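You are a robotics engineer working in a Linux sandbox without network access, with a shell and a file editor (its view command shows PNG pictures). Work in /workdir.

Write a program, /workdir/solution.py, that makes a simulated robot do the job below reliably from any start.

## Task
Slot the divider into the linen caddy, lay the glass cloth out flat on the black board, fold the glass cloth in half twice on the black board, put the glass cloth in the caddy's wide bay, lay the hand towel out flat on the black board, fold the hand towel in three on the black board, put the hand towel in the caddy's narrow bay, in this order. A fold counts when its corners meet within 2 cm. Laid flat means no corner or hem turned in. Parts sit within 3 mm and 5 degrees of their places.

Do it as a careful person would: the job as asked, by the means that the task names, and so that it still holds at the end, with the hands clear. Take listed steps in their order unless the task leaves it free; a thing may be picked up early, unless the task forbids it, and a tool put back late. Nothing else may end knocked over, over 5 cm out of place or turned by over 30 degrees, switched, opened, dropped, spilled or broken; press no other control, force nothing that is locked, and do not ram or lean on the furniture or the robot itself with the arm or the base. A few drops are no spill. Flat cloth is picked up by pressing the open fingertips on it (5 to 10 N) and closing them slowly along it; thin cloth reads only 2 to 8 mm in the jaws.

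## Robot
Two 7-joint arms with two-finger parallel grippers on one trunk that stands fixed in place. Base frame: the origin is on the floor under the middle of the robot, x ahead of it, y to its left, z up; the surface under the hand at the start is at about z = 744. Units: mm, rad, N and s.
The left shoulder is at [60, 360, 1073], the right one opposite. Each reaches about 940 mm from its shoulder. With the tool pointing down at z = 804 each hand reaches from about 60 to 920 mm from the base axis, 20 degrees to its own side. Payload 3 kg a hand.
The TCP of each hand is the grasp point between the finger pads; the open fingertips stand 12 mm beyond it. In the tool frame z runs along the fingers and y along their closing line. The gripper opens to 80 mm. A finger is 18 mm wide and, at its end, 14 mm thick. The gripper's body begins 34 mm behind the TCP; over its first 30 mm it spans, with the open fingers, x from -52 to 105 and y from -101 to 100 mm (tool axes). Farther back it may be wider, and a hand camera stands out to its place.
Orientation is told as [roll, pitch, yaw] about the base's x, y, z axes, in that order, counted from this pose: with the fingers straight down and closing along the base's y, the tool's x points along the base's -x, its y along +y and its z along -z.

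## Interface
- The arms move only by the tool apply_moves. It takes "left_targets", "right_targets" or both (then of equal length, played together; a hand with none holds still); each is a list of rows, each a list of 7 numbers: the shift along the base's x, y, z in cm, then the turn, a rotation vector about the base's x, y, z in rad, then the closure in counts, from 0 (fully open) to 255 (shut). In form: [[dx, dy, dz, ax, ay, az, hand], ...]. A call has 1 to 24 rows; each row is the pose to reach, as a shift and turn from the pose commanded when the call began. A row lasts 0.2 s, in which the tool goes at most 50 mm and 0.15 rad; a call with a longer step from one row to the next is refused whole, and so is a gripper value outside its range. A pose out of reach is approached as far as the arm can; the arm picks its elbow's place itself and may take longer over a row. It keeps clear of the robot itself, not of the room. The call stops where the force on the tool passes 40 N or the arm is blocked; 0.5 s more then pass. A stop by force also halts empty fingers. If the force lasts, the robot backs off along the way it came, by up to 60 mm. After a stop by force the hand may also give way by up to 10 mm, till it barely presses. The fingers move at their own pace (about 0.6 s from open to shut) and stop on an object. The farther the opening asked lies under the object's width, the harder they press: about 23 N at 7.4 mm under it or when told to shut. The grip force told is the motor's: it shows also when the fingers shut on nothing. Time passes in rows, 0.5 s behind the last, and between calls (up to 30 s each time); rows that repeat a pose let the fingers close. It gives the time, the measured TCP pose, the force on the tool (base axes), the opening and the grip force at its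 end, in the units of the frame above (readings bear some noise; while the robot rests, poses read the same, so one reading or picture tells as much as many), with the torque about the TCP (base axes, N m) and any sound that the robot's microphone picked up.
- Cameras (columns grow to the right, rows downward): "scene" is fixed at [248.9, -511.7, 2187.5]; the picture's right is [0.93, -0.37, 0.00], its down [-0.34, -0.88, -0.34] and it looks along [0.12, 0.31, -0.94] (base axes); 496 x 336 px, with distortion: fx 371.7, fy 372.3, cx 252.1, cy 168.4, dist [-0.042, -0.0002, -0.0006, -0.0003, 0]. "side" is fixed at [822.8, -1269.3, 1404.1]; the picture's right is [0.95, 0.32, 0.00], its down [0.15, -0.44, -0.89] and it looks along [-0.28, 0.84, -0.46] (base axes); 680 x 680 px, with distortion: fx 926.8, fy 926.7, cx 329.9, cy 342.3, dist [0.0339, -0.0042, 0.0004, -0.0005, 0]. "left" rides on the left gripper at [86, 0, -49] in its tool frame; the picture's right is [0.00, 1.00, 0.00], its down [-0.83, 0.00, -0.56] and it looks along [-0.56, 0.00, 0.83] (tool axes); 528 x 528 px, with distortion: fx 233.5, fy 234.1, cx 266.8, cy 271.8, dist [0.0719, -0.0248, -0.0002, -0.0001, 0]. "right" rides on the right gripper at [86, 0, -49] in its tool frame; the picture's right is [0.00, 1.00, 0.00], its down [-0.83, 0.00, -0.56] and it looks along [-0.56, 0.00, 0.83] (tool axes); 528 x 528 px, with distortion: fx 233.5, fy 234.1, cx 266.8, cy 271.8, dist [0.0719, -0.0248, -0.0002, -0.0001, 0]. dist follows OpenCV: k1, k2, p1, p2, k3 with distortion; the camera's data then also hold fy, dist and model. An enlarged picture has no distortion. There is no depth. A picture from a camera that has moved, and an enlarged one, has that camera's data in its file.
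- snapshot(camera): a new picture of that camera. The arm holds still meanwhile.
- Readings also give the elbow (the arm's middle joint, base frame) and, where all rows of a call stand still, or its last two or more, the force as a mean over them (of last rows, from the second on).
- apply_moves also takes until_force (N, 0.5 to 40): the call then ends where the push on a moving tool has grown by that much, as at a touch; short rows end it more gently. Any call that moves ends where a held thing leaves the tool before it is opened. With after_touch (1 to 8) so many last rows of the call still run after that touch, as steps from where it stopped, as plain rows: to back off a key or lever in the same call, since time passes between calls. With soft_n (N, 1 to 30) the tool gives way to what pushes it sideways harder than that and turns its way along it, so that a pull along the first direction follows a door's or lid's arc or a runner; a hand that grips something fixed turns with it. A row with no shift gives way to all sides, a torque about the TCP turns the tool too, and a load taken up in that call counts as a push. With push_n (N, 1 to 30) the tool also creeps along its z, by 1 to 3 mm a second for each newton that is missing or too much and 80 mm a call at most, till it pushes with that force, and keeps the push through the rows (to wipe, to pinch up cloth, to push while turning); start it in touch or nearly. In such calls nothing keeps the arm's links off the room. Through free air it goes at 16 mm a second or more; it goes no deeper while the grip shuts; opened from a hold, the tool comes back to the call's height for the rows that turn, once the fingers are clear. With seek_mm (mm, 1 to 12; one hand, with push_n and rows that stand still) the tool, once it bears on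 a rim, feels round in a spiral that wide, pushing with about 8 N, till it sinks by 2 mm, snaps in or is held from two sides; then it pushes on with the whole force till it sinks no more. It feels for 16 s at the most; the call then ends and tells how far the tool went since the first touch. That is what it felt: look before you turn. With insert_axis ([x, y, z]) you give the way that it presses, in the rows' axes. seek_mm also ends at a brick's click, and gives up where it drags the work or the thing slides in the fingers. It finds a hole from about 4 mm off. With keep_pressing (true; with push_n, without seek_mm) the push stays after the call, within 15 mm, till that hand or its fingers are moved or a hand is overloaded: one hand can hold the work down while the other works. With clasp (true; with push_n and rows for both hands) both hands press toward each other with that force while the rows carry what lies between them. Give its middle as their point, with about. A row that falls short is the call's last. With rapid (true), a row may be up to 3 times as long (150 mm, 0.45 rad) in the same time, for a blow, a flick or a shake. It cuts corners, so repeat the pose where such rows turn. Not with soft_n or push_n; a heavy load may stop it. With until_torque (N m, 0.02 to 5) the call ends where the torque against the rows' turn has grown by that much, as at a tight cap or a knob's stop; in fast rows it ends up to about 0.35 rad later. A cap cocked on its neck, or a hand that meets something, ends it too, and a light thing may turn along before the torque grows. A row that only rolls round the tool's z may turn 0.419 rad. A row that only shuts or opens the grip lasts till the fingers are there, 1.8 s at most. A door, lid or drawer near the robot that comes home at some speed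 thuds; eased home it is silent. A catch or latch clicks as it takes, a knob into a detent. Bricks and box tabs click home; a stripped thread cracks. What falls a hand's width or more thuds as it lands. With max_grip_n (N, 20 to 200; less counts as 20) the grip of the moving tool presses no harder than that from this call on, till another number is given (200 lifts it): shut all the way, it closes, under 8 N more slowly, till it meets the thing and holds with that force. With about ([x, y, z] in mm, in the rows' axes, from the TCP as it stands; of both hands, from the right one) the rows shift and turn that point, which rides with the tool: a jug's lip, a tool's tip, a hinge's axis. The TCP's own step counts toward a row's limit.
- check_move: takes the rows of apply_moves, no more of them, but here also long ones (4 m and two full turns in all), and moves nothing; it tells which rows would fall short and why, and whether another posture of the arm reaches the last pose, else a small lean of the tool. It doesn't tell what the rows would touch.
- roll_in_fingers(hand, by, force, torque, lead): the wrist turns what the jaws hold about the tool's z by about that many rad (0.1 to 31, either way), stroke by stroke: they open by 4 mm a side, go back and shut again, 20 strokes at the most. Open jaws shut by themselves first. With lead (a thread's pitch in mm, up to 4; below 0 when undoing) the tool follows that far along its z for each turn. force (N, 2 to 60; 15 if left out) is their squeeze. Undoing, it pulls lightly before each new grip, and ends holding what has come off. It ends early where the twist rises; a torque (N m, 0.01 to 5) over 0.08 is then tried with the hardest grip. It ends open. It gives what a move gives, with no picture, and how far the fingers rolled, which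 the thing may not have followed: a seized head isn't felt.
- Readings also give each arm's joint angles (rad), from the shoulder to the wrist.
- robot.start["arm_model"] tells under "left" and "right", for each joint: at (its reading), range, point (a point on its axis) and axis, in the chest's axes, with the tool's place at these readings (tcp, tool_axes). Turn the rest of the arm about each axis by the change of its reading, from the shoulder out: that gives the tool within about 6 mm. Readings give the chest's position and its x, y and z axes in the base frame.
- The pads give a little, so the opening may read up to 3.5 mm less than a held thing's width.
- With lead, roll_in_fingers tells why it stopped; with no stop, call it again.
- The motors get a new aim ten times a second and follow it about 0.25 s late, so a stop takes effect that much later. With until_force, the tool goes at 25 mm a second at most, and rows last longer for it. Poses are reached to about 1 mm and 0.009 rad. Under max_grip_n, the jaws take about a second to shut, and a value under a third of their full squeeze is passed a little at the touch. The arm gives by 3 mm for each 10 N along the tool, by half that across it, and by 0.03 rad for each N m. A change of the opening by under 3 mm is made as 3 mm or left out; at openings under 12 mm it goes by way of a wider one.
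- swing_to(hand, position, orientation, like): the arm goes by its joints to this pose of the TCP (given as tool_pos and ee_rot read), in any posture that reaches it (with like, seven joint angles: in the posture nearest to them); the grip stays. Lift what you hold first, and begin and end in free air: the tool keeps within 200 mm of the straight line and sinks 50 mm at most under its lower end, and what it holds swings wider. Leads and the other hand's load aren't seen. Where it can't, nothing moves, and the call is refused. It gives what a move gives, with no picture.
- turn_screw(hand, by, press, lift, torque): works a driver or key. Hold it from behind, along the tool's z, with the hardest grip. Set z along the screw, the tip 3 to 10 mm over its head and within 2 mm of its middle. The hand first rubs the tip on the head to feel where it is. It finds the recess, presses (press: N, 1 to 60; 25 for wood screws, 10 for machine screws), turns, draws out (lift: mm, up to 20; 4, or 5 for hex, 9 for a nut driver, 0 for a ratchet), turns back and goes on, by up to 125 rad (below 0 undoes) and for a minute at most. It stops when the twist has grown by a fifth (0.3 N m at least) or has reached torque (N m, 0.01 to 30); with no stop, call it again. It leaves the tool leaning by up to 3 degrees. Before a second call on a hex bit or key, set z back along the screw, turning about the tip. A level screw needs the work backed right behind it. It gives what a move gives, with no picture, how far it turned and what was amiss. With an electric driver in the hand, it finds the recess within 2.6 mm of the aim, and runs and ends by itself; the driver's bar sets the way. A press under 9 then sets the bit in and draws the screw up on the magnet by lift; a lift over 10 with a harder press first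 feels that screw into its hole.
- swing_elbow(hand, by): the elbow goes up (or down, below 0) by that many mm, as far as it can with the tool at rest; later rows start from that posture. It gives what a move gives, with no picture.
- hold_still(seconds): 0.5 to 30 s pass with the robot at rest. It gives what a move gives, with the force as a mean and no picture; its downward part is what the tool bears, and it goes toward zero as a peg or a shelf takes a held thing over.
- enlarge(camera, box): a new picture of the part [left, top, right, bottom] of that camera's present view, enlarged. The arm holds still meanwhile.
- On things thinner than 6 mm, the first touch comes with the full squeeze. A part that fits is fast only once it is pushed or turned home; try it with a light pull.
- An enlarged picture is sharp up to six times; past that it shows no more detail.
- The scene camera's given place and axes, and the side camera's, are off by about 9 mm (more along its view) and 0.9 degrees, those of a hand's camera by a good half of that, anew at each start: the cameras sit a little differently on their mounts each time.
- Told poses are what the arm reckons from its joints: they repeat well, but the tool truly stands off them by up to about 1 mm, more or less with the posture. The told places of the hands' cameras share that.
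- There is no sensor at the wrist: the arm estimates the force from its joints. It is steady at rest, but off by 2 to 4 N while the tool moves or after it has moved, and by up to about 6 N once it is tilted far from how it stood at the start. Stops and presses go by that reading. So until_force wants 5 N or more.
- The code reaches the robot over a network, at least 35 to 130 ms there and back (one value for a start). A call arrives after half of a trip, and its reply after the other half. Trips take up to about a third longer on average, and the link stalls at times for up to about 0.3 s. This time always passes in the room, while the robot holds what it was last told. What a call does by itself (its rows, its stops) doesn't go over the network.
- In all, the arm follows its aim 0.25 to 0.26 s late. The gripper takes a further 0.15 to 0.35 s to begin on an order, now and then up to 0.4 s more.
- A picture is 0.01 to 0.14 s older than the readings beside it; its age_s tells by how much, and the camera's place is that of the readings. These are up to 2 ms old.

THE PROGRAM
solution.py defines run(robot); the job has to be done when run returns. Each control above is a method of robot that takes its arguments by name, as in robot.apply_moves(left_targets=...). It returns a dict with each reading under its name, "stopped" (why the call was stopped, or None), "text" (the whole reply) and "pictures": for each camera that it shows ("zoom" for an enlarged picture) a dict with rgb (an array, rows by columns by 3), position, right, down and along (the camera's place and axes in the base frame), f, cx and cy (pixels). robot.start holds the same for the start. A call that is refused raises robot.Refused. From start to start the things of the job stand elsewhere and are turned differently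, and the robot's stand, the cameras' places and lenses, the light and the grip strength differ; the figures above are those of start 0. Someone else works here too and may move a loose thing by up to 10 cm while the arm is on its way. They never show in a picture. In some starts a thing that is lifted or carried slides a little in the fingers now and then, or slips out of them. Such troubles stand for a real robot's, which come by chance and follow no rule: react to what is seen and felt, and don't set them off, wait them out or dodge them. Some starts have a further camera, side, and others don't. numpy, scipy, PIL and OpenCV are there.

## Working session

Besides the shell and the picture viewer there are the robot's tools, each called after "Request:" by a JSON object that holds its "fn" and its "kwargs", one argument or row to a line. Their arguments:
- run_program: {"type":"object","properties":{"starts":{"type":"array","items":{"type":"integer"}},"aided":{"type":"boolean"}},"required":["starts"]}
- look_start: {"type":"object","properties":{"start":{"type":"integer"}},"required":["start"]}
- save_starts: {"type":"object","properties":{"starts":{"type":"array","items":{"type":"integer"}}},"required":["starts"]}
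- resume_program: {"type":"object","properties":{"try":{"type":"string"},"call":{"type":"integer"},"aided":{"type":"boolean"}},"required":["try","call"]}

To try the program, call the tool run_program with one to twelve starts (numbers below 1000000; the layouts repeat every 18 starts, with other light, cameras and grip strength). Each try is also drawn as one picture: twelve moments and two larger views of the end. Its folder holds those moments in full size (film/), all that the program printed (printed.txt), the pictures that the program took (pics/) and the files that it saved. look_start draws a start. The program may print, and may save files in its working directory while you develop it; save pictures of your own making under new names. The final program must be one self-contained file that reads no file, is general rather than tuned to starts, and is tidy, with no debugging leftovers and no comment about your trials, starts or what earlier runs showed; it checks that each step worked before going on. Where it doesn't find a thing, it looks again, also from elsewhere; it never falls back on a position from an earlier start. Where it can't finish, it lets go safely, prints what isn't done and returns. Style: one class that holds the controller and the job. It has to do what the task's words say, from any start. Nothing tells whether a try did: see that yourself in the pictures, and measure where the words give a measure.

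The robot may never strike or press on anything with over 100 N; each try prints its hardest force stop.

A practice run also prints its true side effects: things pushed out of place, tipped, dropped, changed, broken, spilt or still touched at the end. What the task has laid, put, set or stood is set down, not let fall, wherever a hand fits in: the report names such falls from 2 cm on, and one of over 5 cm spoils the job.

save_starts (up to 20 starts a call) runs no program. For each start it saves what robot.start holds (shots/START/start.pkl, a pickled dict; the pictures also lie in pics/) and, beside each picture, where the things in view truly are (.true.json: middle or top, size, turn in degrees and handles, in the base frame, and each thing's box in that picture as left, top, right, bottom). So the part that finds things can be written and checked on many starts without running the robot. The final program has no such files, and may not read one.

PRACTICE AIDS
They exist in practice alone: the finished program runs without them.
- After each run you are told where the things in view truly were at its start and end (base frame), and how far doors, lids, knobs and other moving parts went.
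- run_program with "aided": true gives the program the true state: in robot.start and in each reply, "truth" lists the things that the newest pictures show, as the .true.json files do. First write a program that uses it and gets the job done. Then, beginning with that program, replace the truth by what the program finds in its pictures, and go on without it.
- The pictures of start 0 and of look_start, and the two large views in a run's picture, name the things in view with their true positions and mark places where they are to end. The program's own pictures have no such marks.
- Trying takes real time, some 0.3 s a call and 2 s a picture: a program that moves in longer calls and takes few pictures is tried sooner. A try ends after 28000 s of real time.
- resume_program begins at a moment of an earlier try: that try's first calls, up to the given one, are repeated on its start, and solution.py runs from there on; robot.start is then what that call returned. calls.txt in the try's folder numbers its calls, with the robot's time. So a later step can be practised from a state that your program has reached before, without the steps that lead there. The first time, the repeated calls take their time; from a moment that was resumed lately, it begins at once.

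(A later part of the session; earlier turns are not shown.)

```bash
        fingers = nip.at + np.outer((1, -1), nip.closing) * (nip.opening / 2 + 7)
        return BOARD_Z if self.board.outside(fingers).min() < 9 else TABLE_Z

    @staticmethod
    def nips(outline, tip, toward=None):
        """The ways to pinch a tip of the cloth; toward is where the other hand will hold it."""
        inward = unit(tip.edges[0] + tip.edges[1])
        if tip.square > 0.4:
            nips = [Nip(tip.at + 30 * inward, normal_of(inward), 42.0, False, 0.0 if toward is None else 0.5)]
            for along, across in (tip.edges, tip.edges[::-1]):
                cost = 0.2 if toward is None else 0.0 if along @ toward > across @ toward else 0.9
                nips.append(Nip(tip.at + HEM_INSET * along + HEM_DEPTH * across, across, HEM_OPENING, False, cost))
            return nips
        nips = []
        for skew in (0.0, 0.4, -0.4, 0.8, -0.8):
            closing = heading(angle_of(inward) + np.pi / 2 + skew)
            for depth in (32.0, 24.0):
                low, high = outline.span(tip.at + depth * inward, closing)
                if high - low < 68:
                    at = tip.at + depth * inward + (low + high) / 2 * closing
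                    nips.append(Nip(at, closing, min(high - low + 24, 80.0), True, 0.5 * abs(skew)))
                    break
            else:
                nips.append(Nip(tip.at + 36 * inward, closing, 54.0, False, 0.3 + 0.5 * abs(skew)))
        return nips

    def pinch_stances(self, nips, thickness):
        """Every set of poses in which the hands can make these nips, each with how awkward it is."""
        points = {h: at_height(nip.at, self.surface(nip) + thickness) for h, nip in nips.items()}
        for yaws in product(*(self.yaws(h, nip.at, angle_of(nip.closing) - np.pi / 2) for h, nip in nips.items())):
            poses = self.stance(points, dict(zip(nips, yaws)), level=True)
            if poses:
                yield sum(nips[h].cost + 2 * np.linalg.norm(poses[h].lean) for h in nips), poses

    def holds(self, hand):
        return self.opening[hand] == 0 and self.width(hand) > 0.45

    def pinch(self, nips, poses, slack):
        """Press the open fingertips down, from slack mm above the poses on, and close them along the cloth."""
        def raised(height):
            return {h: p._replace(at=p.at + (height + 9 * np.linalg.norm(p.lean)) * UP, opening=nips[h].opening)
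                    for h, p in poses.items()}

        def still(hand, gap, shift=0.0):
            return self.tcp(hand) + self.sunk[hand] * self.axes(hand)[:, 2] + shift, self.axes(hand), gap

        self.travel(raised(70))
        self.move([raised(slack + 12), raised(slack)], 30.0)
        idle = {h: float(np.clip(self.force(h)[2], -2, 3)) for h in poses}
        push = PINCH_PUSH + float(np.mean(list(idle.values())))
        for _ in range(3):
            stopped = self.apply({h: [still(h, nips[h].opening)] * int(3 + slack / 3) for h in poses}, push_n=push)
            if stopped or all(self.force(h)[2] - idle[h] > 3 for h in poses):
                break
        self.log("pressed", [(h, nips[h].astride, fingertips(self.pose(h))[2] - self.surface(nips[h]), idle[h], self.force(h)[2]) for h in poses])
        rows = {}
        for hand, nip in nips.items():
            height = fingertips(self.pose(hand))[2] - 9 * np.linalg.norm(poses[hand].lean) - self.surface(nip)
            if nip.astride and height < 1.5:
                shift = 0.8 * UP - self.sunk[hand] * self.axes(hand)[:, 2]
            else:
                shift = -GIVE * np.clip(PINCH_PUSH + idle[hand] - self.force(hand)[2], -3, 7) * UP
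            toward = unit(nips.get(OTHER[hand], nip).at - nip.at)
            slacken = at_height(toward * abs(toward @ nip.closing) * (0.0 if nip.astride else 0.4 * nip.opening), 0.0)
            rows[hand] = [still(hand, left * nip.opening, shift + (1 - left) * slacken) for left in (1, 0.75, 0.5, 0, 0)]
        self.apply(rows)
        for _ in range(2):
            if min(self.state[h + "_finger_force"] for h in poses) < 8:
                self.grip(poses, [0.0] * 3)
        self.log("pinched", [(h, self.tcp(h), self.width(h), self.state[h + "_finger_force"], self.force(h)[2]) for h in poses])

    def shifted(self, hands, shift):
        """The stage in which hands have moved on by a shift without turning."""
        return {h: self.pose(h)._replace(at=self.tcp(h) + shift) for h in hands}

    def let_go(self, hands, away=(0.0, 0.0)):
        """Open the fingers and draw them off the cloth."""
        self.grip(hands, [20.0, 50.0])
        self.move([self.shifted(hands, at_height(away, height)) for height in (28, 110)])
EOF
sed -i 's/^from collections import namedtuple/from collections import namedtuple\nfrom itertools import combinations, product/; s/^HEM_OPENING = 40.0/HEM_OPENING = 40.0\nPINCH_PUSH = 6.5                        # N/; s/^FINGERTIP = 12.0 .*/&\nGIVE = 0.3                              # mm for each N along the tool/' src/a_head.py
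sed -i 's/self.sunk\[hand\] = 0.3 \* options.get("push_n", 0.0)/self.sunk[hand] = 0.0 if self.state["stopped"] else GIVE * options.get("push_n", 0.0)/' src/c_motion.py
cat > src/f_spread.py <<'EOF'

    # ------------------------------------------------------------------ spreading

    def room(self, xy):
        """How far points are from the table's edge, the caddy and the other cloth."""
        gaps = [25 - self.table.outside(xy), self.caddy.outside(xy)]
        return np.min(gaps + [self.heap.outside(xy)] if self.heap else gaps, axis=0)

    def strain(self, hand, xy):
        """How far points on the table lie outside the ring in which a hand works upright."""
        span = np.linalg.norm(xy - self.shoulder[hand][:2], axis=-1)
        return np.maximum(span - 760, 0) + np.maximum(350 - span, 0)

    def plan_place(self, depth, width, on_board, turn_liked=0.0):
        """Where to lay a sheet: its first side leads away from the robot, and each hand reaches its two corners."""
        ticks = np.arange(-200, 201, 5.0)
        middles = self.board.world(np.stack(np.meshgrid(ticks, ticks), -1).reshape(-1, 1, 2))
        best = None
        for turned in np.arange(-6, 13) * 0.05:
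            sheet = Frame(np.zeros(2), self.board.yaw + turned, np.array([depth, width]))
            corners = middles + sheet.corners()
            grips = middles + sheet._replace(size=sheet.size - (2 * HEM_DEPTH, 2 * HEM_INSET)).corners()
            rim = np.concatenate([corners, (corners + np.roll(corners, 1, axis=1)) / 2], axis=1)
            overhang, room = self.board.outside(corners), self.room(rim)
            strain = np.concatenate([self.strain("right", grips[:, :2]), self.strain("left", grips[:, 2:])], axis=1)
            cost = ((strain ** 2).sum(axis=1) / 80 + 0.3 * np.maximum(60 - room, 0).max(axis=1)
                    + 0.03 * np.linalg.norm(middles[:, 0] - self.board.middle, axis=1) + 30 * abs(turned - turn_liked))
            if on_board:
                cost += (0.02 * np.maximum(overhang + 35, 0) ** 2 + 10 * np.maximum(overhang + 12, 0)).sum(axis=1)
            else:
                cost += 0.001 * (np.maximum(overhang + 25, 0) ** 2).sum(axis=1) + np.maximum(45 - room, 0).sum(axis=1)
            if best is None or cost.min() < best[0]:
                best = cost.min(), sheet._replace(middle=middles[np.argmin(cost), 0])
        return best[1]

    def plan_trail(self, hand, length):
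        """Where one hand starts and ends drawing the cloth out, so that each end comes to lie by one hand."""
        ticks = np.arange(-300, 301, 20.0)
        middles = self.board.world(np.stack(np.meshgrid(ticks, ticks), -1).reshape(-1, 1, 2))
        best = None
        for turned in np.arange(0, 8) * 0.1:
            way = SIDE[hand] * normal_of(heading(self.board.yaw + turned))
            line = middles + np.linspace(-length / 2, length / 2, 7)[:, None] * way
            start = line[:, 0] - 70 * way
            cost = (self.strain(hand, line[:, -1]) + self.strain(OTHER[hand], line[:, 0])
                    + 3 * np.maximum(np.linalg.norm(start - self.shoulder[hand][:2], axis=1) - 840, 0)
                    + np.maximum(150 - self.room(line), 0).sum(axis=1) / 2 + np.maximum(50 - self.room(start), 0)
                    + 0.2 * np.linalg.norm(middles[:, 0] - self.board.middle, axis=1) + 20 * turned)
            k = np.argmin(cost)
            if best is None or cost[k] < best[0]:
                best = cost[k], start[k], line[k, -1]
        return best[1:]

    def set_down(self, hands, away=(0.0, 0.0)):
        """Lower what the hands still hold to the table, then let go."""
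        if any(self.holds(h) and self.tcp(h)[2] > BOARD_Z + 60 for h in hands):
            self.move([{h: Pose(at_height(self.tcp(h), RIM_Z - 10)) for h in hands}], 35.0)
        self.let_go(hands, away)

    def trail(self, cloth, hand):
        """Lift the cloth by the tip that a hand holds and draw it out, so that a corner trails; returns where to."""
        length = np.hypot(cloth.long, cloth.short) - 30
        start, end = self.plan_trail(hand, length)
        top, pose = BOARD_Z + length + 20, self.pose(hand)
        twist = np.clip(pose.yaw - self.bearing(hand, pose.at), -1.2, 1.2)
        points = [at_height(0.8 * pose.at[:2] + 0.2 * start, top - 100), at_height(start, top), at_height(start, top - 40),
                  at_height(end + 0.15 * (start - end), BOARD_Z + 70), at_height(end, BOARD_Z + 26)]
        self.move([{hand: Pose(at, self.bearing(hand, at) + twist)} for at in points], 42.0)
        self.set_down([hand], 15 * unit(end - start))
        return end + unit(start - end) * length / 2

    def draw_out(self, cloth, outline, tips, weights):
        """Pinch the likeliest corner with one hand and trail the cloth; returns the tips tried and where it lies."""
        options = [(weight * (0.4 + tip.square + 0.5 * (tip.angle < 1.3) + 0.003 * np.linalg.norm(tip.at - outline.middle))
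                    * np.exp(-0.4 * cost - 0.03 * abs(poses[hand].yaw - self.bearing(hand, tip.at))
                             - 0.002 * self.strain(hand, self.board.middle)), hand, tip, nip, poses)
                   for tip, weight in zip(tips, weights) for nip in self.nips(outline, tip) for hand in HANDS
                   for cost, poses in self.pinch_stances({hand: nip}, cloth.layer)]
        if not options:
            raise Trouble("no part of the %s can be pinched" % cloth.name)
        worth, hand, tip, nip, poses = max(options, key=lambda option: option[0])
        self.dbg("single", worth=worth, nips={hand: tuple(nip)})
        self.pinch({hand: nip}, poses, 10.0)
        self.move([self.shifted([hand], 100 * UP)])
        return [tip], self.trail(cloth, hand) if self.holds(hand) else None

    def plan_lift(self, poses, span, place):
        """The stages from two pinches to where the cloth hangs over a place's near side, and how awkward they are."""
        first = {h: fingertips(poses[h])[:2] for h in HANDS}
        centre, across = (first["left"] + first["right"]) / 2, angle_of(first["left"] - first["right"])
        swing = wrap(place.yaw + np.pi / 2 - across)
        goal = place.world((-place.size[0] / 2, 0))
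        stages = []
        for t, rise in ((0.0, 0.25), (0.15, 0.65), (0.4, 0.9), (0.7, 1.0), (1.0, 1.0)):
            points, yaws = {}, {}
            for h in HANDS:
                xy = centre + t * (goal - centre) + SIDE[h] * span / 2 * heading(across + t * swing)
                twist = SIDE[h] * (poses[h].yaw + t * swing - self.bearing(h, xy))
                yaws[h] = self.bearing(h, xy) + SIDE[h] * np.clip(twist, YAW_RANGE[0] + 0.03 + 0.2 * t, YAW_RANGE[1] - 0.03 - 0.2 * t)
                points[h] = at_height(xy, BOARD_Z + rise * (place.size[0] + 10))
            stages.append(self.stance(points, yaws))
            if stages[-1] is None:
                return None, np.inf
        return stages, 1.5 * max(abs(yaws[h] - poses[h].yaw - swing) for h in HANDS) + 0.3 * abs(swing)

    def plan_pair(self, cloth, outline, tips, place):
        """How to take two tips, one in each hand: awkwardness, nips, their poses and the stages up; or None."""
        choices = []
        for left, right in (tips, tips[::-1]):
            across = unit(left.at - right.at)
            if abs(wrap(angle_of(across) - 1.25)) < 1.7:
                choices += [({"left": a, "right": b}, across) for a in self.nips(outline, left, -across)
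                            for b in self.nips(outline, right, across)]
        best = None
        for nips, across in sorted(choices, key=lambda choice: sum(nip.cost for nip in choice[0].values())):
            if best and sum(nip.cost for nip in nips.values()) > best[0] - 0.3:
                break
            span = np.linalg.norm(nips["left"].at - nips["right"].at) - sum(
                0.4 * nip.opening * abs(nip.closing @ across) for nip in nips.values() if not nip.astride)
            for cost, poses in self.pinch_stances(nips, cloth.layer):
                stages, awkward = self.plan_lift(poses, span, place)
                if stages and (best is None or cost + awkward < best[0]):
                    best = cost + awkward, nips, poses, stages
        return best

    def pull_taut(self, limit):
        """Part the hands until the cloth between them pulls; returns how far apart they may then stay."""
        across = fingertips(self.pose("left")) - fingertips(self.pose("right"))
        gain = (limit - np.linalg.norm(across)) / 2
        if gain < 3:
            return float(np.linalg.norm(across))
        stopped = self.move([{h: Pose(self.tcp(h) + SIDE[h] * gain * unit(across)) for h in HANDS}],
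                            max(3.5, gain / 23.5), until_force=5.0)
        span = np.linalg.norm(fingertips(self.pose("left")) - fingertips(self.pose("right")))
        self.log("taut", limit, span, [(self.force(h), self.width(h)) for h in HANDS])
        return float(span - 12 * bool(stopped))

    def lay(self, place, span, lip):
        """Lay the cloth that hangs between the hands on a place, drawing it away from the robot."""
        depth, end = place.size[0] - 35, place.size[0] / 2 - lip
        start = end - depth - LAY_DRAG
        profile = [(start, depth + 30), (start + 30, depth), (end - 70, 55), (end, 12)]
        yaws = {h: self.pose(h).yaw for h in HANDS}
        stages = []
        for x, z in profile:
            points = {h: at_height(place.world((x, SIDE[h] * span / 2)), BOARD_Z + z) for h in HANDS}
            bearings = {h: self.bearing(h, points[h]) for h in HANDS}
            stages.append(self.stance(points, {h: bearings[h] + SIDE[h] * np.clip(
                SIDE[h] * (yaws[h] - bearings[h]), YAW_RANGE[0] + 0.03, YAW_RANGE[1] - 0.03) for h in HANDS}))
        self.log("lay", place, [s is not None for s in stages])
        if any(stages):
            self.move([stage for stage in stages if stage], 36.0)
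        self.set_down(HANDS, 12 * place.axes[0])

    def hang_out(self, cloth, tips, length, place, plan):
        """Lift the cloth by two tips at most length apart, pull it taut and lay it down; returns where, or None."""
        _, nips, poses, stages = plan
        self.pinch(nips, poses, 4.0 if min(tip.square for tip in tips) > 0.4 else 8.0)
        self.move([self.shifted(HANDS, 30 * UP)])
        if not all(map(self.holds, HANDS)):
            self.move([self.shifted(HANDS, -22 * UP)])
            self.let_go(HANDS)
            return None
        across = unit(nips["left"].at - nips["right"].at)
        lost = np.linalg.norm(tips[0].at - tips[1].at) - np.linalg.norm(nips["left"].at - nips["right"].at)
        lost += sum(0.4 * nip.opening * abs(nip.closing @ across) for nip in nips.values() if not nip.astride)
        if not self.move(stages):
            span = self.pull_taut(length - lost - 4)
            self.dbg("taut")
            if all(map(self.holds, HANDS)):
                self.shake(place, tips)
                turns_over = normal_of(across) @ (tips[0].edges[0] + tips[0].edges[1]) < 0
                self.lay(place, span, FOLD_LIP if turns_over else HEM_DEPTH)
                return place.middle
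        self.set_down(HANDS)
        return (self.tcp("left") + self.tcp("right"))[:2] / 2

    def shake(self, place, tips):
        if min(tip.square for tip in tips) < 0.4:
            way = at_height(place.axes[0], 0.0)
            self.move([self.shifted(HANDS, k * way) for k in (60, 0, 60, 0, 0, 0, 0)], 100.0)
            self.dbg("shaken")

    def flat_corners(self, cloth, outline):
        """The cloth's corners if it lies flat with all its corners and hems out, else None."""
        corners, blunt = outline.corners(self.board.yaw)
        sides = side_lengths(corners)
        errors = sides - np.roll([cloth.long, cloth.short] * 2, int(sides[0] < sides[1]))
        skew = np.linalg.norm(corners[0] - corners[2]) - np.linalg.norm(corners[1] - corners[3])
        self.log("flat?", errors, skew, blunt, outline.strays(corners), outline.area / cloth.long / cloth.short, self.board.outside(outline.points).max())
        if (np.abs(errors).max() < 18 and abs(skew) < 20 and blunt < 7 and outline.strays(corners) < 18
                and outline.area > 0.95 * cloth.long * cloth.short):
            return corners
        return None

    def likely_hems(self, cloth, outline, tips, weights):
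        """Pairs of tips that a whole, uncovered hem seems to join: (likelihood, the two tips, the hem's length)."""
        def corner_like(tip):
            return max(tip.square, 0.65 if tip.angle < 1.4 else 0.35 if tip.angle < 1.8 else 0.05)

        for (one, weight_one), (two, weight_two) in combinations(zip(tips, weights), 2):
            for length in (cloth.short, cloth.long):
                error = np.linalg.norm(one.at - two.at) - length
                odds = corner_like(one) * corner_like(two) * np.exp(-(error / (18 if error > 0 else 28)) ** 2)
                if odds > 0.1:
                    shown = trace_edge(outline.view, one.at, two.at, BOARD_Z + cloth.layer, 8)[1]
                    yield odds * weight_one * weight_two * np.exp(-np.sum(~shown) / 6), (one, two), length

    def spread(self, cloth, near=None):
        """Lay a cloth out flat on the board, its long side leading away from the robot; returns its corners.

        A heap is drawn out by one tip and then stretched between its two ends, which bares a hem. Hung by the
        corners of a bare hem, the cloth falls open; the last time, that is a short hem.
        """
        diagonal = np.hypot(cloth.long, cloth.short)
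        shunned, trailed, most_open, stalled = [], False, 0.0, 0
        for attempt in range(self.tries):
            outline = self.find_cloth(cloth, near)
            corners = self.flat_corners(cloth, outline)
            tips = outline.tips()
            self.dbg("look", outline=outline.points, tips=[(t.at, unit(t.edges[0] + t.edges[1]), t.square) for t in tips], cloth=cloth.name)
            if corners is not None and self.board.outside(outline.points).max() < 0 and self.can_fold(cloth, corners):
                return corners
            stalled = 0 if outline.area > 1.05 * most_open or corners is not None else stalled + 1
            most_open = max(most_open, outline.area)
            weights = [np.prod([w for at, w in shunned if np.linalg.norm(tip.at - at) < 60]) for tip in tips]
            places = {cloth.short: (cloth.long, cloth.short, True), cloth.long: (cloth.short, cloth.long, False, 0.3),
                      diagonal: (cloth.short, diagonal - 30, False)}
            pairs = [(odds * (1.0 if length == cloth.short else 0.6), pair, length)
                     for odds, pair, length in self.likely_hems(cloth, outline, tips, weights) if odds > 0.15 and stalled < 3]
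            if trailed and len(tips) > 1:
                ends = sorted(combinations(tips, 2), key=lambda p: -np.linalg.norm(p[0].at - p[1].at) - 25 * (p[0].square + p[1].square))
                pairs += [(odds, pair, diagonal) for odds, pair in zip((0.25, 0.15), ends)]
            best = None
            for odds, pair, length in sorted(pairs, key=lambda p: -p[0]):
                if best is None or odds > best[0]:
                    place = self.plan_place(*places[length])
                    plan = self.plan_pair(cloth, outline, pair, place)
                    self.log("option", odds, [t.at for t in pair], length, plan and plan[0])
                    if plan and (best is None or odds * np.exp(-0.15 * plan[0]) > best[0]):
                        best = odds * np.exp(-0.15 * plan[0]), pair, length, place, plan
            if best:
                self.dbg("pair", worth=best[0], nips={h: tuple(n) for h, n in best[4][1].items()})
                tried, laid = best[1], self.hang_out(cloth, *best[1:])
            else:
                tried, laid = self.draw_out(cloth, outline, tips, weights)
            if laid is None:
                shunned += [(tip.at, 0.7) for tip in tried]
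                near = outline.middle
            elif best:
                shunned, near, trailed = [(corner, 0.7) for corner in best[3].corners()[1:3]], laid, False
            else:
                shunned, near, trailed, most_open = [], laid, True, 0.0
        raise Trouble("the %s would not lie flat" % cloth.name)
EOF
cat > src/g_fold.py <<'EOF'

    # ------------------------------------------------------------------ folding

    def fold_descent(self, goals, way, rise, z, yaws):
        """The stages that bring the held corners down on their goals from over the fold."""
        return [self.stance({h: at_height(goals[h] - (FOLD_LIP + back * rise) * way, z + up * rise) for h in HANDS}, yaws)
                for back, up in ((0.95, 0.9), (0.35, 0.45), (0.0, 0.0))]

    def plan_fold(self, cloth, corners, side, short_of, layers):
        """How to fold one side of a cloth over to short_of mm before the opposite side; None if it can't be done."""
        ends = np.roll(corners, -side, axis=0)
        way = unit(ends[2] + ends[3] - ends[0] - ends[1])
        length = (ends[2] + ends[3] - ends[0] - ends[1]) @ way / 2
        rise = (length - short_of) / 2 - FOLD_LIP
        z = BOARD_Z + 2 * layers * cloth.layer + 12
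        best = None
        for order in ((0, 1), (1, 0)):
            moving, fixed = ({h: ends[k if held else 3 - k] for h, k in zip(HANDS, order)} for held in (True, False))
            across = unit(moving["left"] - moving["right"])
            if abs(wrap(angle_of(across) - 1.25)) > 1.7:
                continue
            nips = {h: Nip(moving[h] - SIDE[h] * (HEM_INSET + 8 * (layers - 1)) * across + (HEM_DEPTH + 3 * (layers - 1))
                           * unit(fixed[h] - moving[h]), way, HEM_OPENING) for h in HANDS}
            for cost, poses in self.pinch_stances(nips, layers * cloth.layer):
                yaws = {h: poses[h].yaw for h in HANDS}
                cost += 0.1 * sum(SIDE[h] * heading(yaws[h]) @ across for h in HANDS)
                for pull in np.arange(0, rise + FOLD_LIP, 25.0):
                    if best and cost + pull / 150 > best.cost:
                        break
                    far = {h: fixed[h] - (PINCH_DRAW + pull) * way for h in HANDS}
                    lifted = min(0.45 * rise - pull, 0.45 * rise) if pull else 0.7 * rise
                    stages = [self.stance({h: at_height(nips[h].at + lifted * way, z + 0.85 * rise) for h in HANDS}, yaws)]
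                    stages += self.fold_descent({h: far[h] - short_of * way + (nips[h].at - moving[h]) @ normal_of(way) * normal_of(way) for h in HANDS}, way, rise, z, yaws)
                    if all(stages):
                        total = cost + pull / 150 + 2 * sum(np.linalg.norm(p.lean) for p in stages[-1].values())
                        if best is None or total < best.cost:
                            best = Fold(total, nips, poses, stages, far, way)
        return best

    def can_fold(self, cloth, corners):
        return side_lengths(corners)[0] > side_lengths(corners)[1]

    def corner_shift(self, hand, cloth, expected):
        """How far from where it is expected a hand's camera sees a corner of the cloth; None if it sees none."""
        view = self.picture(hand)
        outline = Outline.find(view, cloth, self.table, self.caddy)
        if outline is None:
            return None
        shifts = [tip.at - expected for tip in outline.tips() if 1.1 < tip.angle < 2.0
                  and view.shows(tip.at + 12 * np.array([heading(a) for a in range(6)]), BOARD_Z).all()]
        return min((s for s in shifts if np.linalg.norm(s) < 45), key=np.linalg.norm, default=None)

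    def fold(self, cloth, plan):
        """Carry two corners over; from the top of their way, look again where they are to go."""
        self.pinch(plan.nips, plan.poses, 4.0)
        self.move([self.shifted(HANDS, at_height(8 * plan.way, 25))])
        self.dbg("fold lifted", widths=[self.width(h) for h in HANDS])
        if not all(map(self.holds, HANDS)):
            self.move([self.shifted(HANDS, at_height(-8 * plan.way, -18))])
            self.let_go(HANDS)
            return
        self.move(plan.stages[:2], 25.0)
        shifts = {h: self.corner_shift(h, cloth, plan.far[h]) for h in HANDS}
        self.dbg("fold top", shifts=shifts, far=plan.far)
        seen = [shift for shift in shifts.values() if shift is not None]
        shift = at_height(np.mean(seen, axis=0) if seen else np.zeros(2), 0.0)
        self.move([{h: pose._replace(at=pose.at + shift) for h, pose in stage.items()} for stage in plan.stages[2:]], 22.0)
        self.dbg("fold down", at=[fingertips(self.pose(h)) for h in HANDS])
        self.set_down(HANDS, 12 * plan.way)

    def fold_once(self, cloth, corners, sides, short_of, layers):
        plans = [(plan, side) for side in sides for plan in [self.plan_fold(cloth, corners, side, short_of, layers)] if plan]
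        self.log("fold plans", [(p.cost, s) for p, s in plans])
        if not plans:
            raise Trouble("the %s can't be folded where it lies" % cloth.name)
        plan, side = min(plans, key=lambda p: p[0].cost)
        self.log("leans", [[np.linalg.norm(p.lean) for p in s.values()] for s in [plan.poses] + plan.stages])
        self.fold(cloth, plan)
        outline = self.find_cloth(cloth, np.mean(list(plan.far.values()), axis=0) - 90 * plan.way, 380.0)
        corners, blunt = outline.corners(self.board.yaw)
        self.dbg("look", outline=outline.points, cloth=cloth.name, sides=side_lengths(corners), blunt=blunt)
        return corners, side
EOF
python3 - <<'EOF'
def sub(f,a,b):
    s=open(f).read();assert a in s,(f,a);open(f,'w').write(s.replace(a,b,1))
f='/workdir/src/a_head.py'
sub(f,'LAY_DRAG = 60','PINCH_DRAW = 15.0                       # closing draws the cloth so far toward the pinch\nFOLD_LIP = 45.0                         # a corner that is turned over lands so far beyond the fingers\nLAY_DRAG = 60')
sub(f,'\n\nclass Trouble','''
# A planned fold: how awkward it is, its nips and their poses, its stages, where the corners that stay
# are expected, and the direction in which the others travel.
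Fold = namedtuple("Fold", "cost nips poses stages far way")


class Trouble''')
f='/workdir/src/dev.py'
sub(f,"if k in('mount','board','caddy','table','slot')}","if k in('mount','board','caddy','table','slot','tint','heap')}")
sub(f,"if k in('worth',)}","if k not in('outline','tips','nips','cloth')}")
sub(f,"sidepics=('taut',)","sidepics=()")
sub('/workdir/ov.py',"""        for h,ps in (e.get('poses') or {}).items():
            c=normal_of(heading(ps[1]))*ps[2]/2""","""        for h,ps in (e.get('nips') or {}).items():
            c=ps[1]*ps[2]/2""")
EOF
cat > t8.py <<'EOF'
from off import *
class R:
    start=pickle.load(open('shots/0/start.pkl','rb'))
class J(LinenJob):
    def log(s,*a):pass
    def dbg(s,*a,**k):pass
def job(c):
    j=J(R());j.board=Frame(np.array(c,float),0.,np.array([520.,440]));j.caddy=Frame(j.board.world((-95,-433)),0.,CADDY_SIZE);j.table=Frame(j.board.world((55,-58)),0.,np.array([690.,1400]));return j
BOARDS=[(525,28),(675,-22),(625,-272),(525,-222),(575,-22),(625,28),(575,-322),(525,-72),(525,-372),(625,-222),(525,-272)]
if __name__=='__main__':
  for c in BOARDS:
    j=job(c);t=time.time();out=[]
    F=lambda p:'%.1f'%p.cost if p else '-'
    pl=j.plan_place(422,302,True);C=pl.corners();out+=['G',pl.middle-c,'%.2f'%pl.yaw]
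    for side in(1,3):
        p=j.plan_fold(GLASS_CLOTH,C,side,0,1);out.append('|%d %s'%(side,F(p)))
        if p:
            h=Frame(np.mean(list(p.far.values()),0)-105*p.way,pl.yaw,np.array([211,302.]))
            out+=[F(j.plan_fold(GLASS_CLOTH,h.corners(),s2,0,2)) for s2 in(0,2)]
    pl=j.plan_place(352,242,True);C=pl.corners();out+=['  T',pl.middle-c,'%.2f'%pl.yaw]
    for side in(1,3):
        p=j.plan_fold(HAND_TOWEL,C,side,122,1);out.append('|%d %s'%(side,F(p)))
        if p:
            h=Frame(np.mean(list(p.far.values()),0)-118*p.way,pl.yaw,np.array([236,242.]))
            out.append(F(j.plan_fold(HAND_TOWEL,h.corners(),4-side,0,1)))
    print(c,*out,'%.1fs'%(time.time()-t))
EOF
python3 t8.py
```

```text
(525, 28) G [10. -5.] 0.00 |1 -0.2 0.6 0.8 |3 -0.0 1.8 -   T [0. 0.] 0.00 |1 -0.2 -0.2 |3 -0.2 -0.2 1.0s
(675, -22) G [-35.  20.] 0.00 |1 - |3 -0.2 - -   T [-50.  20.] 0.00 |1 -0.2 -0.2 |3 -0.2 -0.2 0.9s
(625, -272) G [-10.  15.] 0.20 |1 - |3 0.3 - -   T [-20.   5.] 0.50 |1 0.4 0.5 |3 0.5 0.4 0.8s
(525, -222) G [15.  5.] 0.15 |1 -0.2 - 0.2 |3 0.2 - 1.5   T [25. 65.] 0.00 |1 -0.2 -0.2 |3 -0.2 -0.2 1.1s
(575, -22) G [0. 0.] 0.00 |1 -0.2 0.4 0.8 |3 -0.0 - -   T [0. 0.] 0.00 |1 -0.2 -0.2 |3 -0.2 -0.2 1.1s
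(625, 28) G [-20. -25.] 0.00 |1 -0.2 - 0.8 |3 -0.0 - -   T [-10.   0.] 0.00 |1 -0.2 -0.2 |3 -0.2 -0.2 1.0s
(575, -322) G [-10.  15.] 0.20 |1 0.4 - 0.8 |3 0.1 - -   T [-20.   5.] 0.45 |1 0.4 0.5 |3 0.5 0.4 1.4s
(525, -72) G [15. 35.] 0.00 |1 -0.2 0.4 0.4 |3 -0.2 - -   T [0. 0.] 0.00 |1 -0.2 -0.2 |3 -0.2 -0.2 1.0s
(525, -372) G [-10.  15.] 0.20 |1 0.3 - 2.4 |3 0.1 - -   T [-20.   5.] 0.45 |1 0.4 0.7 |3 0.7 0.4 2.0s
(625, -222) G [-10.  10.] 0.20 |1 0.4 - 0.5 |3 0.0 - 3.2   T [-55.  70.] 0.00 |1 -0.2 -0.2 |3 -0.2 -0.2 1.0s
(525, -272) G [5. 5.] 0.20 |1 -0.2 - 0.6 |3 0.0 - 1.4   T [10. 30.] 0.20 |1 -0.2 -0.2 |3 -0.2 -0.2 1.2s
```

```bash
cd /workdir && ls && wc -l src/* exp/* && cat mk.sh v.sh lg.sh && cat src/a_head.py
```

```text
__pycache__
calls.py
e1.py
e2.py
exp
lg.sh
lib.py
mk.sh
mont.py
off.py
ov.py
pics
pv.py
runs
sd.py
shots
show.py
solution.py
src
start0
t1.py
t2.py
t3.py
t4.py
t5.py
t6.py
t7.py
t8.py
v.sh
view
  121 src/a_head.py
  299 src/b1_view.py
  136 src/b2_cloth.py
  253 src/c_motion.py
  123 src/d_look.py
  103 src/d_z_divider.py
   44 src/dev.py
   84 src/e_pinch.py
  254 src/f_spread.py
   82 src/g_fold.py
   39 exp/e3.py
   10 exp/e4.py
   40 exp/e5.py
   47 exp/e6.py
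 1635 total
#!/bin/bash
# mk.sh exp  -> dev build ; mk.sh -> final
cd /workdir
if [ -n "$1" ]; then cat src/[a-y]*_*.py src/dev.py exp/$1.py > solution.py; else cat src/[a-z]*_*.py > solution.py; fi
python3 -m py_compile solution.py; date
#!/bin/bash
sed -i "s/^VAR=.*/VAR=$2/" exp/$1.py; ./mk.sh $1
#!/bin/bash
# lg.sh run pattern width
for d in $(ls -d /workdir/runs/$1 | sort -V); do echo "== $(basename $d)"; grep -E -e "$2" $d/log.txt | sed 's/array//g; s/np.float64//g; s/Frame//g; s/  */ /g; s/\(\.[0-9][0-9]\)[0-9]*/\1/g; s/(\[/[/g; s/\])/]/g' | cut -c1-${3:-160}; done
"""Fit a linen caddy's divider, then spread, fold and stow a glass cloth and a hand towel.

Lengths are in mm, angles in rad, places in the robot's base frame.
"""
from collections import namedtuple
from itertools import combinations, product

import cv2
import numpy as np
from scipy import ndimage
from scipy.optimize import least_squares
from scipy.spatial.transform import Rotation

HANDS = ("left", "right")
SIDE = {"left": 1.0, "right": -1.0}
OTHER = {"left": "right", "right": "left"}
TOOL_DOWN = np.diag([-1.0, 1.0, -1.0])
UP = np.array([0.0, 0.0, 1.0])

# The arm.
UPPER_ARM, FOREARM, WRIST_OFFSET, HAND_LENGTH = 326.6, 392.8, 88.0, 207.0
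WRIST_FAR, WRIST_NEAR, WRIST_OUT = 705.0, 255.0, 150.0
YAW_RANGE = (-3.45, 1.9)                # of the left tool against its arm; mirrored on the right
FINGERTIP = 12.0                        # beyond the TCP
GIVE = 0.3                              # mm for each N along the tool
CAMERA_MOUNT = np.array([86.0, 0.0, -48.0])
FINGER_ROW = 0.22                       # a hand's fingers show below this slope in its picture
HAND_SPHERES = np.array([[0, 0, -250, 50], [0, 0, -200, 50], [0, 0, -150, 48], [0, 0, -110, 50], [0, 0, -65, 36],
                         [42, -42, -130, 32], [-38, 0, -95, 24], [0, 40, -65, 36], [0, -40, -65, 36],
                         [0, 76, -65, 34], [0, -76, -65, 34], [88, 0, -55, 28], [0, 18, -5, 18], [0, -18, -5, 18]], float)
UNDERSIDE = np.array([[x, y, -34.0] for x in (-52, -10, 34) for y in np.linspace(-101, 101, 15)]
                     + [[x, y, -34.0] for x in (66, 86, 105) for y in (-22, 0, 22)])    # of gripper and camera

# The workplace.
BOARD_Z, TABLE_Z = 744.0, 740.0
RIM_Z, CADDY_FLOOR_Z, CADDY_WALL = 795.0, 746.0, 8.0
CADDY_SIZE = np.array([306.0, 374.0])
SLOT_OFFSET = 23.0                      # from the caddy's middle
DIVIDER_SIZE, DIVIDER_HEIGHT = np.array([288.0, 12.0]), 52.0

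# Handling.
TRAVEL_Z = 890.0
ARM_GAP = 22.0                          # kept between the arms
HEM_INSET, HEM_DEPTH = 14.0, 24.0       # a corner is pinched so far along its hem and so far in from it
HEM_OPENING = 40.0
PINCH_PUSH = 6.5                        # N
PINCH_DRAW = 15.0                       # closing draws the cloth so far toward the pinch
FOLD_LIP = 45.0                         # a corner that is turned over lands so far beyond the fingers
LAY_DRAG = 60.0                         # a cloth is drawn so much further than it is long
DIVIDER_BITE = 13.0                     # the TCP under the divider's top

# A cloth: its sides, and how high one layer holds a pressing finger.
Cloth = namedtuple("Cloth", "name long short layer")
GLASS_CLOTH = Cloth("glass cloth", 422.0, 302.0, 2.0)
HAND_TOWEL = Cloth("hand towel", 352.0, 242.0, 3.7)

# A tool pose: TCP, turn about the vertical, opening, and lean (a rotation vector; None: as reach needs).
Pose = namedtuple("Pose", "at yaw opening lean", defaults=(None, None, None))

# A tip of a cloth's outline: its place, the ways along its two edges, the angle between these, and how
# much it looks like a corner that lies open.
Tip = namedtuple("Tip", "at edges angle square")

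# A way to pinch cloth: where, along what line and from what opening the fingers close, whether they stand
# astride the cloth rather than on it, and how much less it is liked than the best way.
Nip = namedtuple("Nip", "at closing opening astride cost", defaults=(False, 0.0))

# A planned fold: how awkward it is, its nips and their poses, its stages, where the corners that stay
# are expected, and the direction in which the others travel.
Fold = namedtuple("Fold", "cost nips poses stages far way")


class Trouble(Exception):
    """A step did not work."""


def unit(v):
    v = np.asarray(v, float)
    return v / max(np.linalg.norm(v), 1e-9)


def heading(angle):
    return np.array([np.cos(angle), np.sin(angle)])


def angle_of(v):
    return float(np.arctan2(v[1], v[0]))


def normal_of(v):
    return np.array([-v[1], v[0]])


def wrap(angle, period=2 * np.pi):
    return (angle + period / 2) % period - period / 2


def at_height(xy, z):
    return np.array([xy[0], xy[1], z], float)


def turn(vector):
    return cv2.Rodrigues(np.asarray(vector, float))[0]


def turn_between(first, second):
    return Rotation.from_matrix(second @ first.T).as_rotvec()


def tool_axes(yaw, lean):
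    return turn(lean) @ turn(yaw * UP) @ TOOL_DOWN


def lean_toward(way):
    """The lean that points the fingers toward a level direction, by as many rad as that is long."""
    return at_height(-normal_of(way), 0.0)


def fingertips(pose):
    return pose.at + FINGERTIP * tool_axes(pose.yaw, pose.lean)[:, 2]
```

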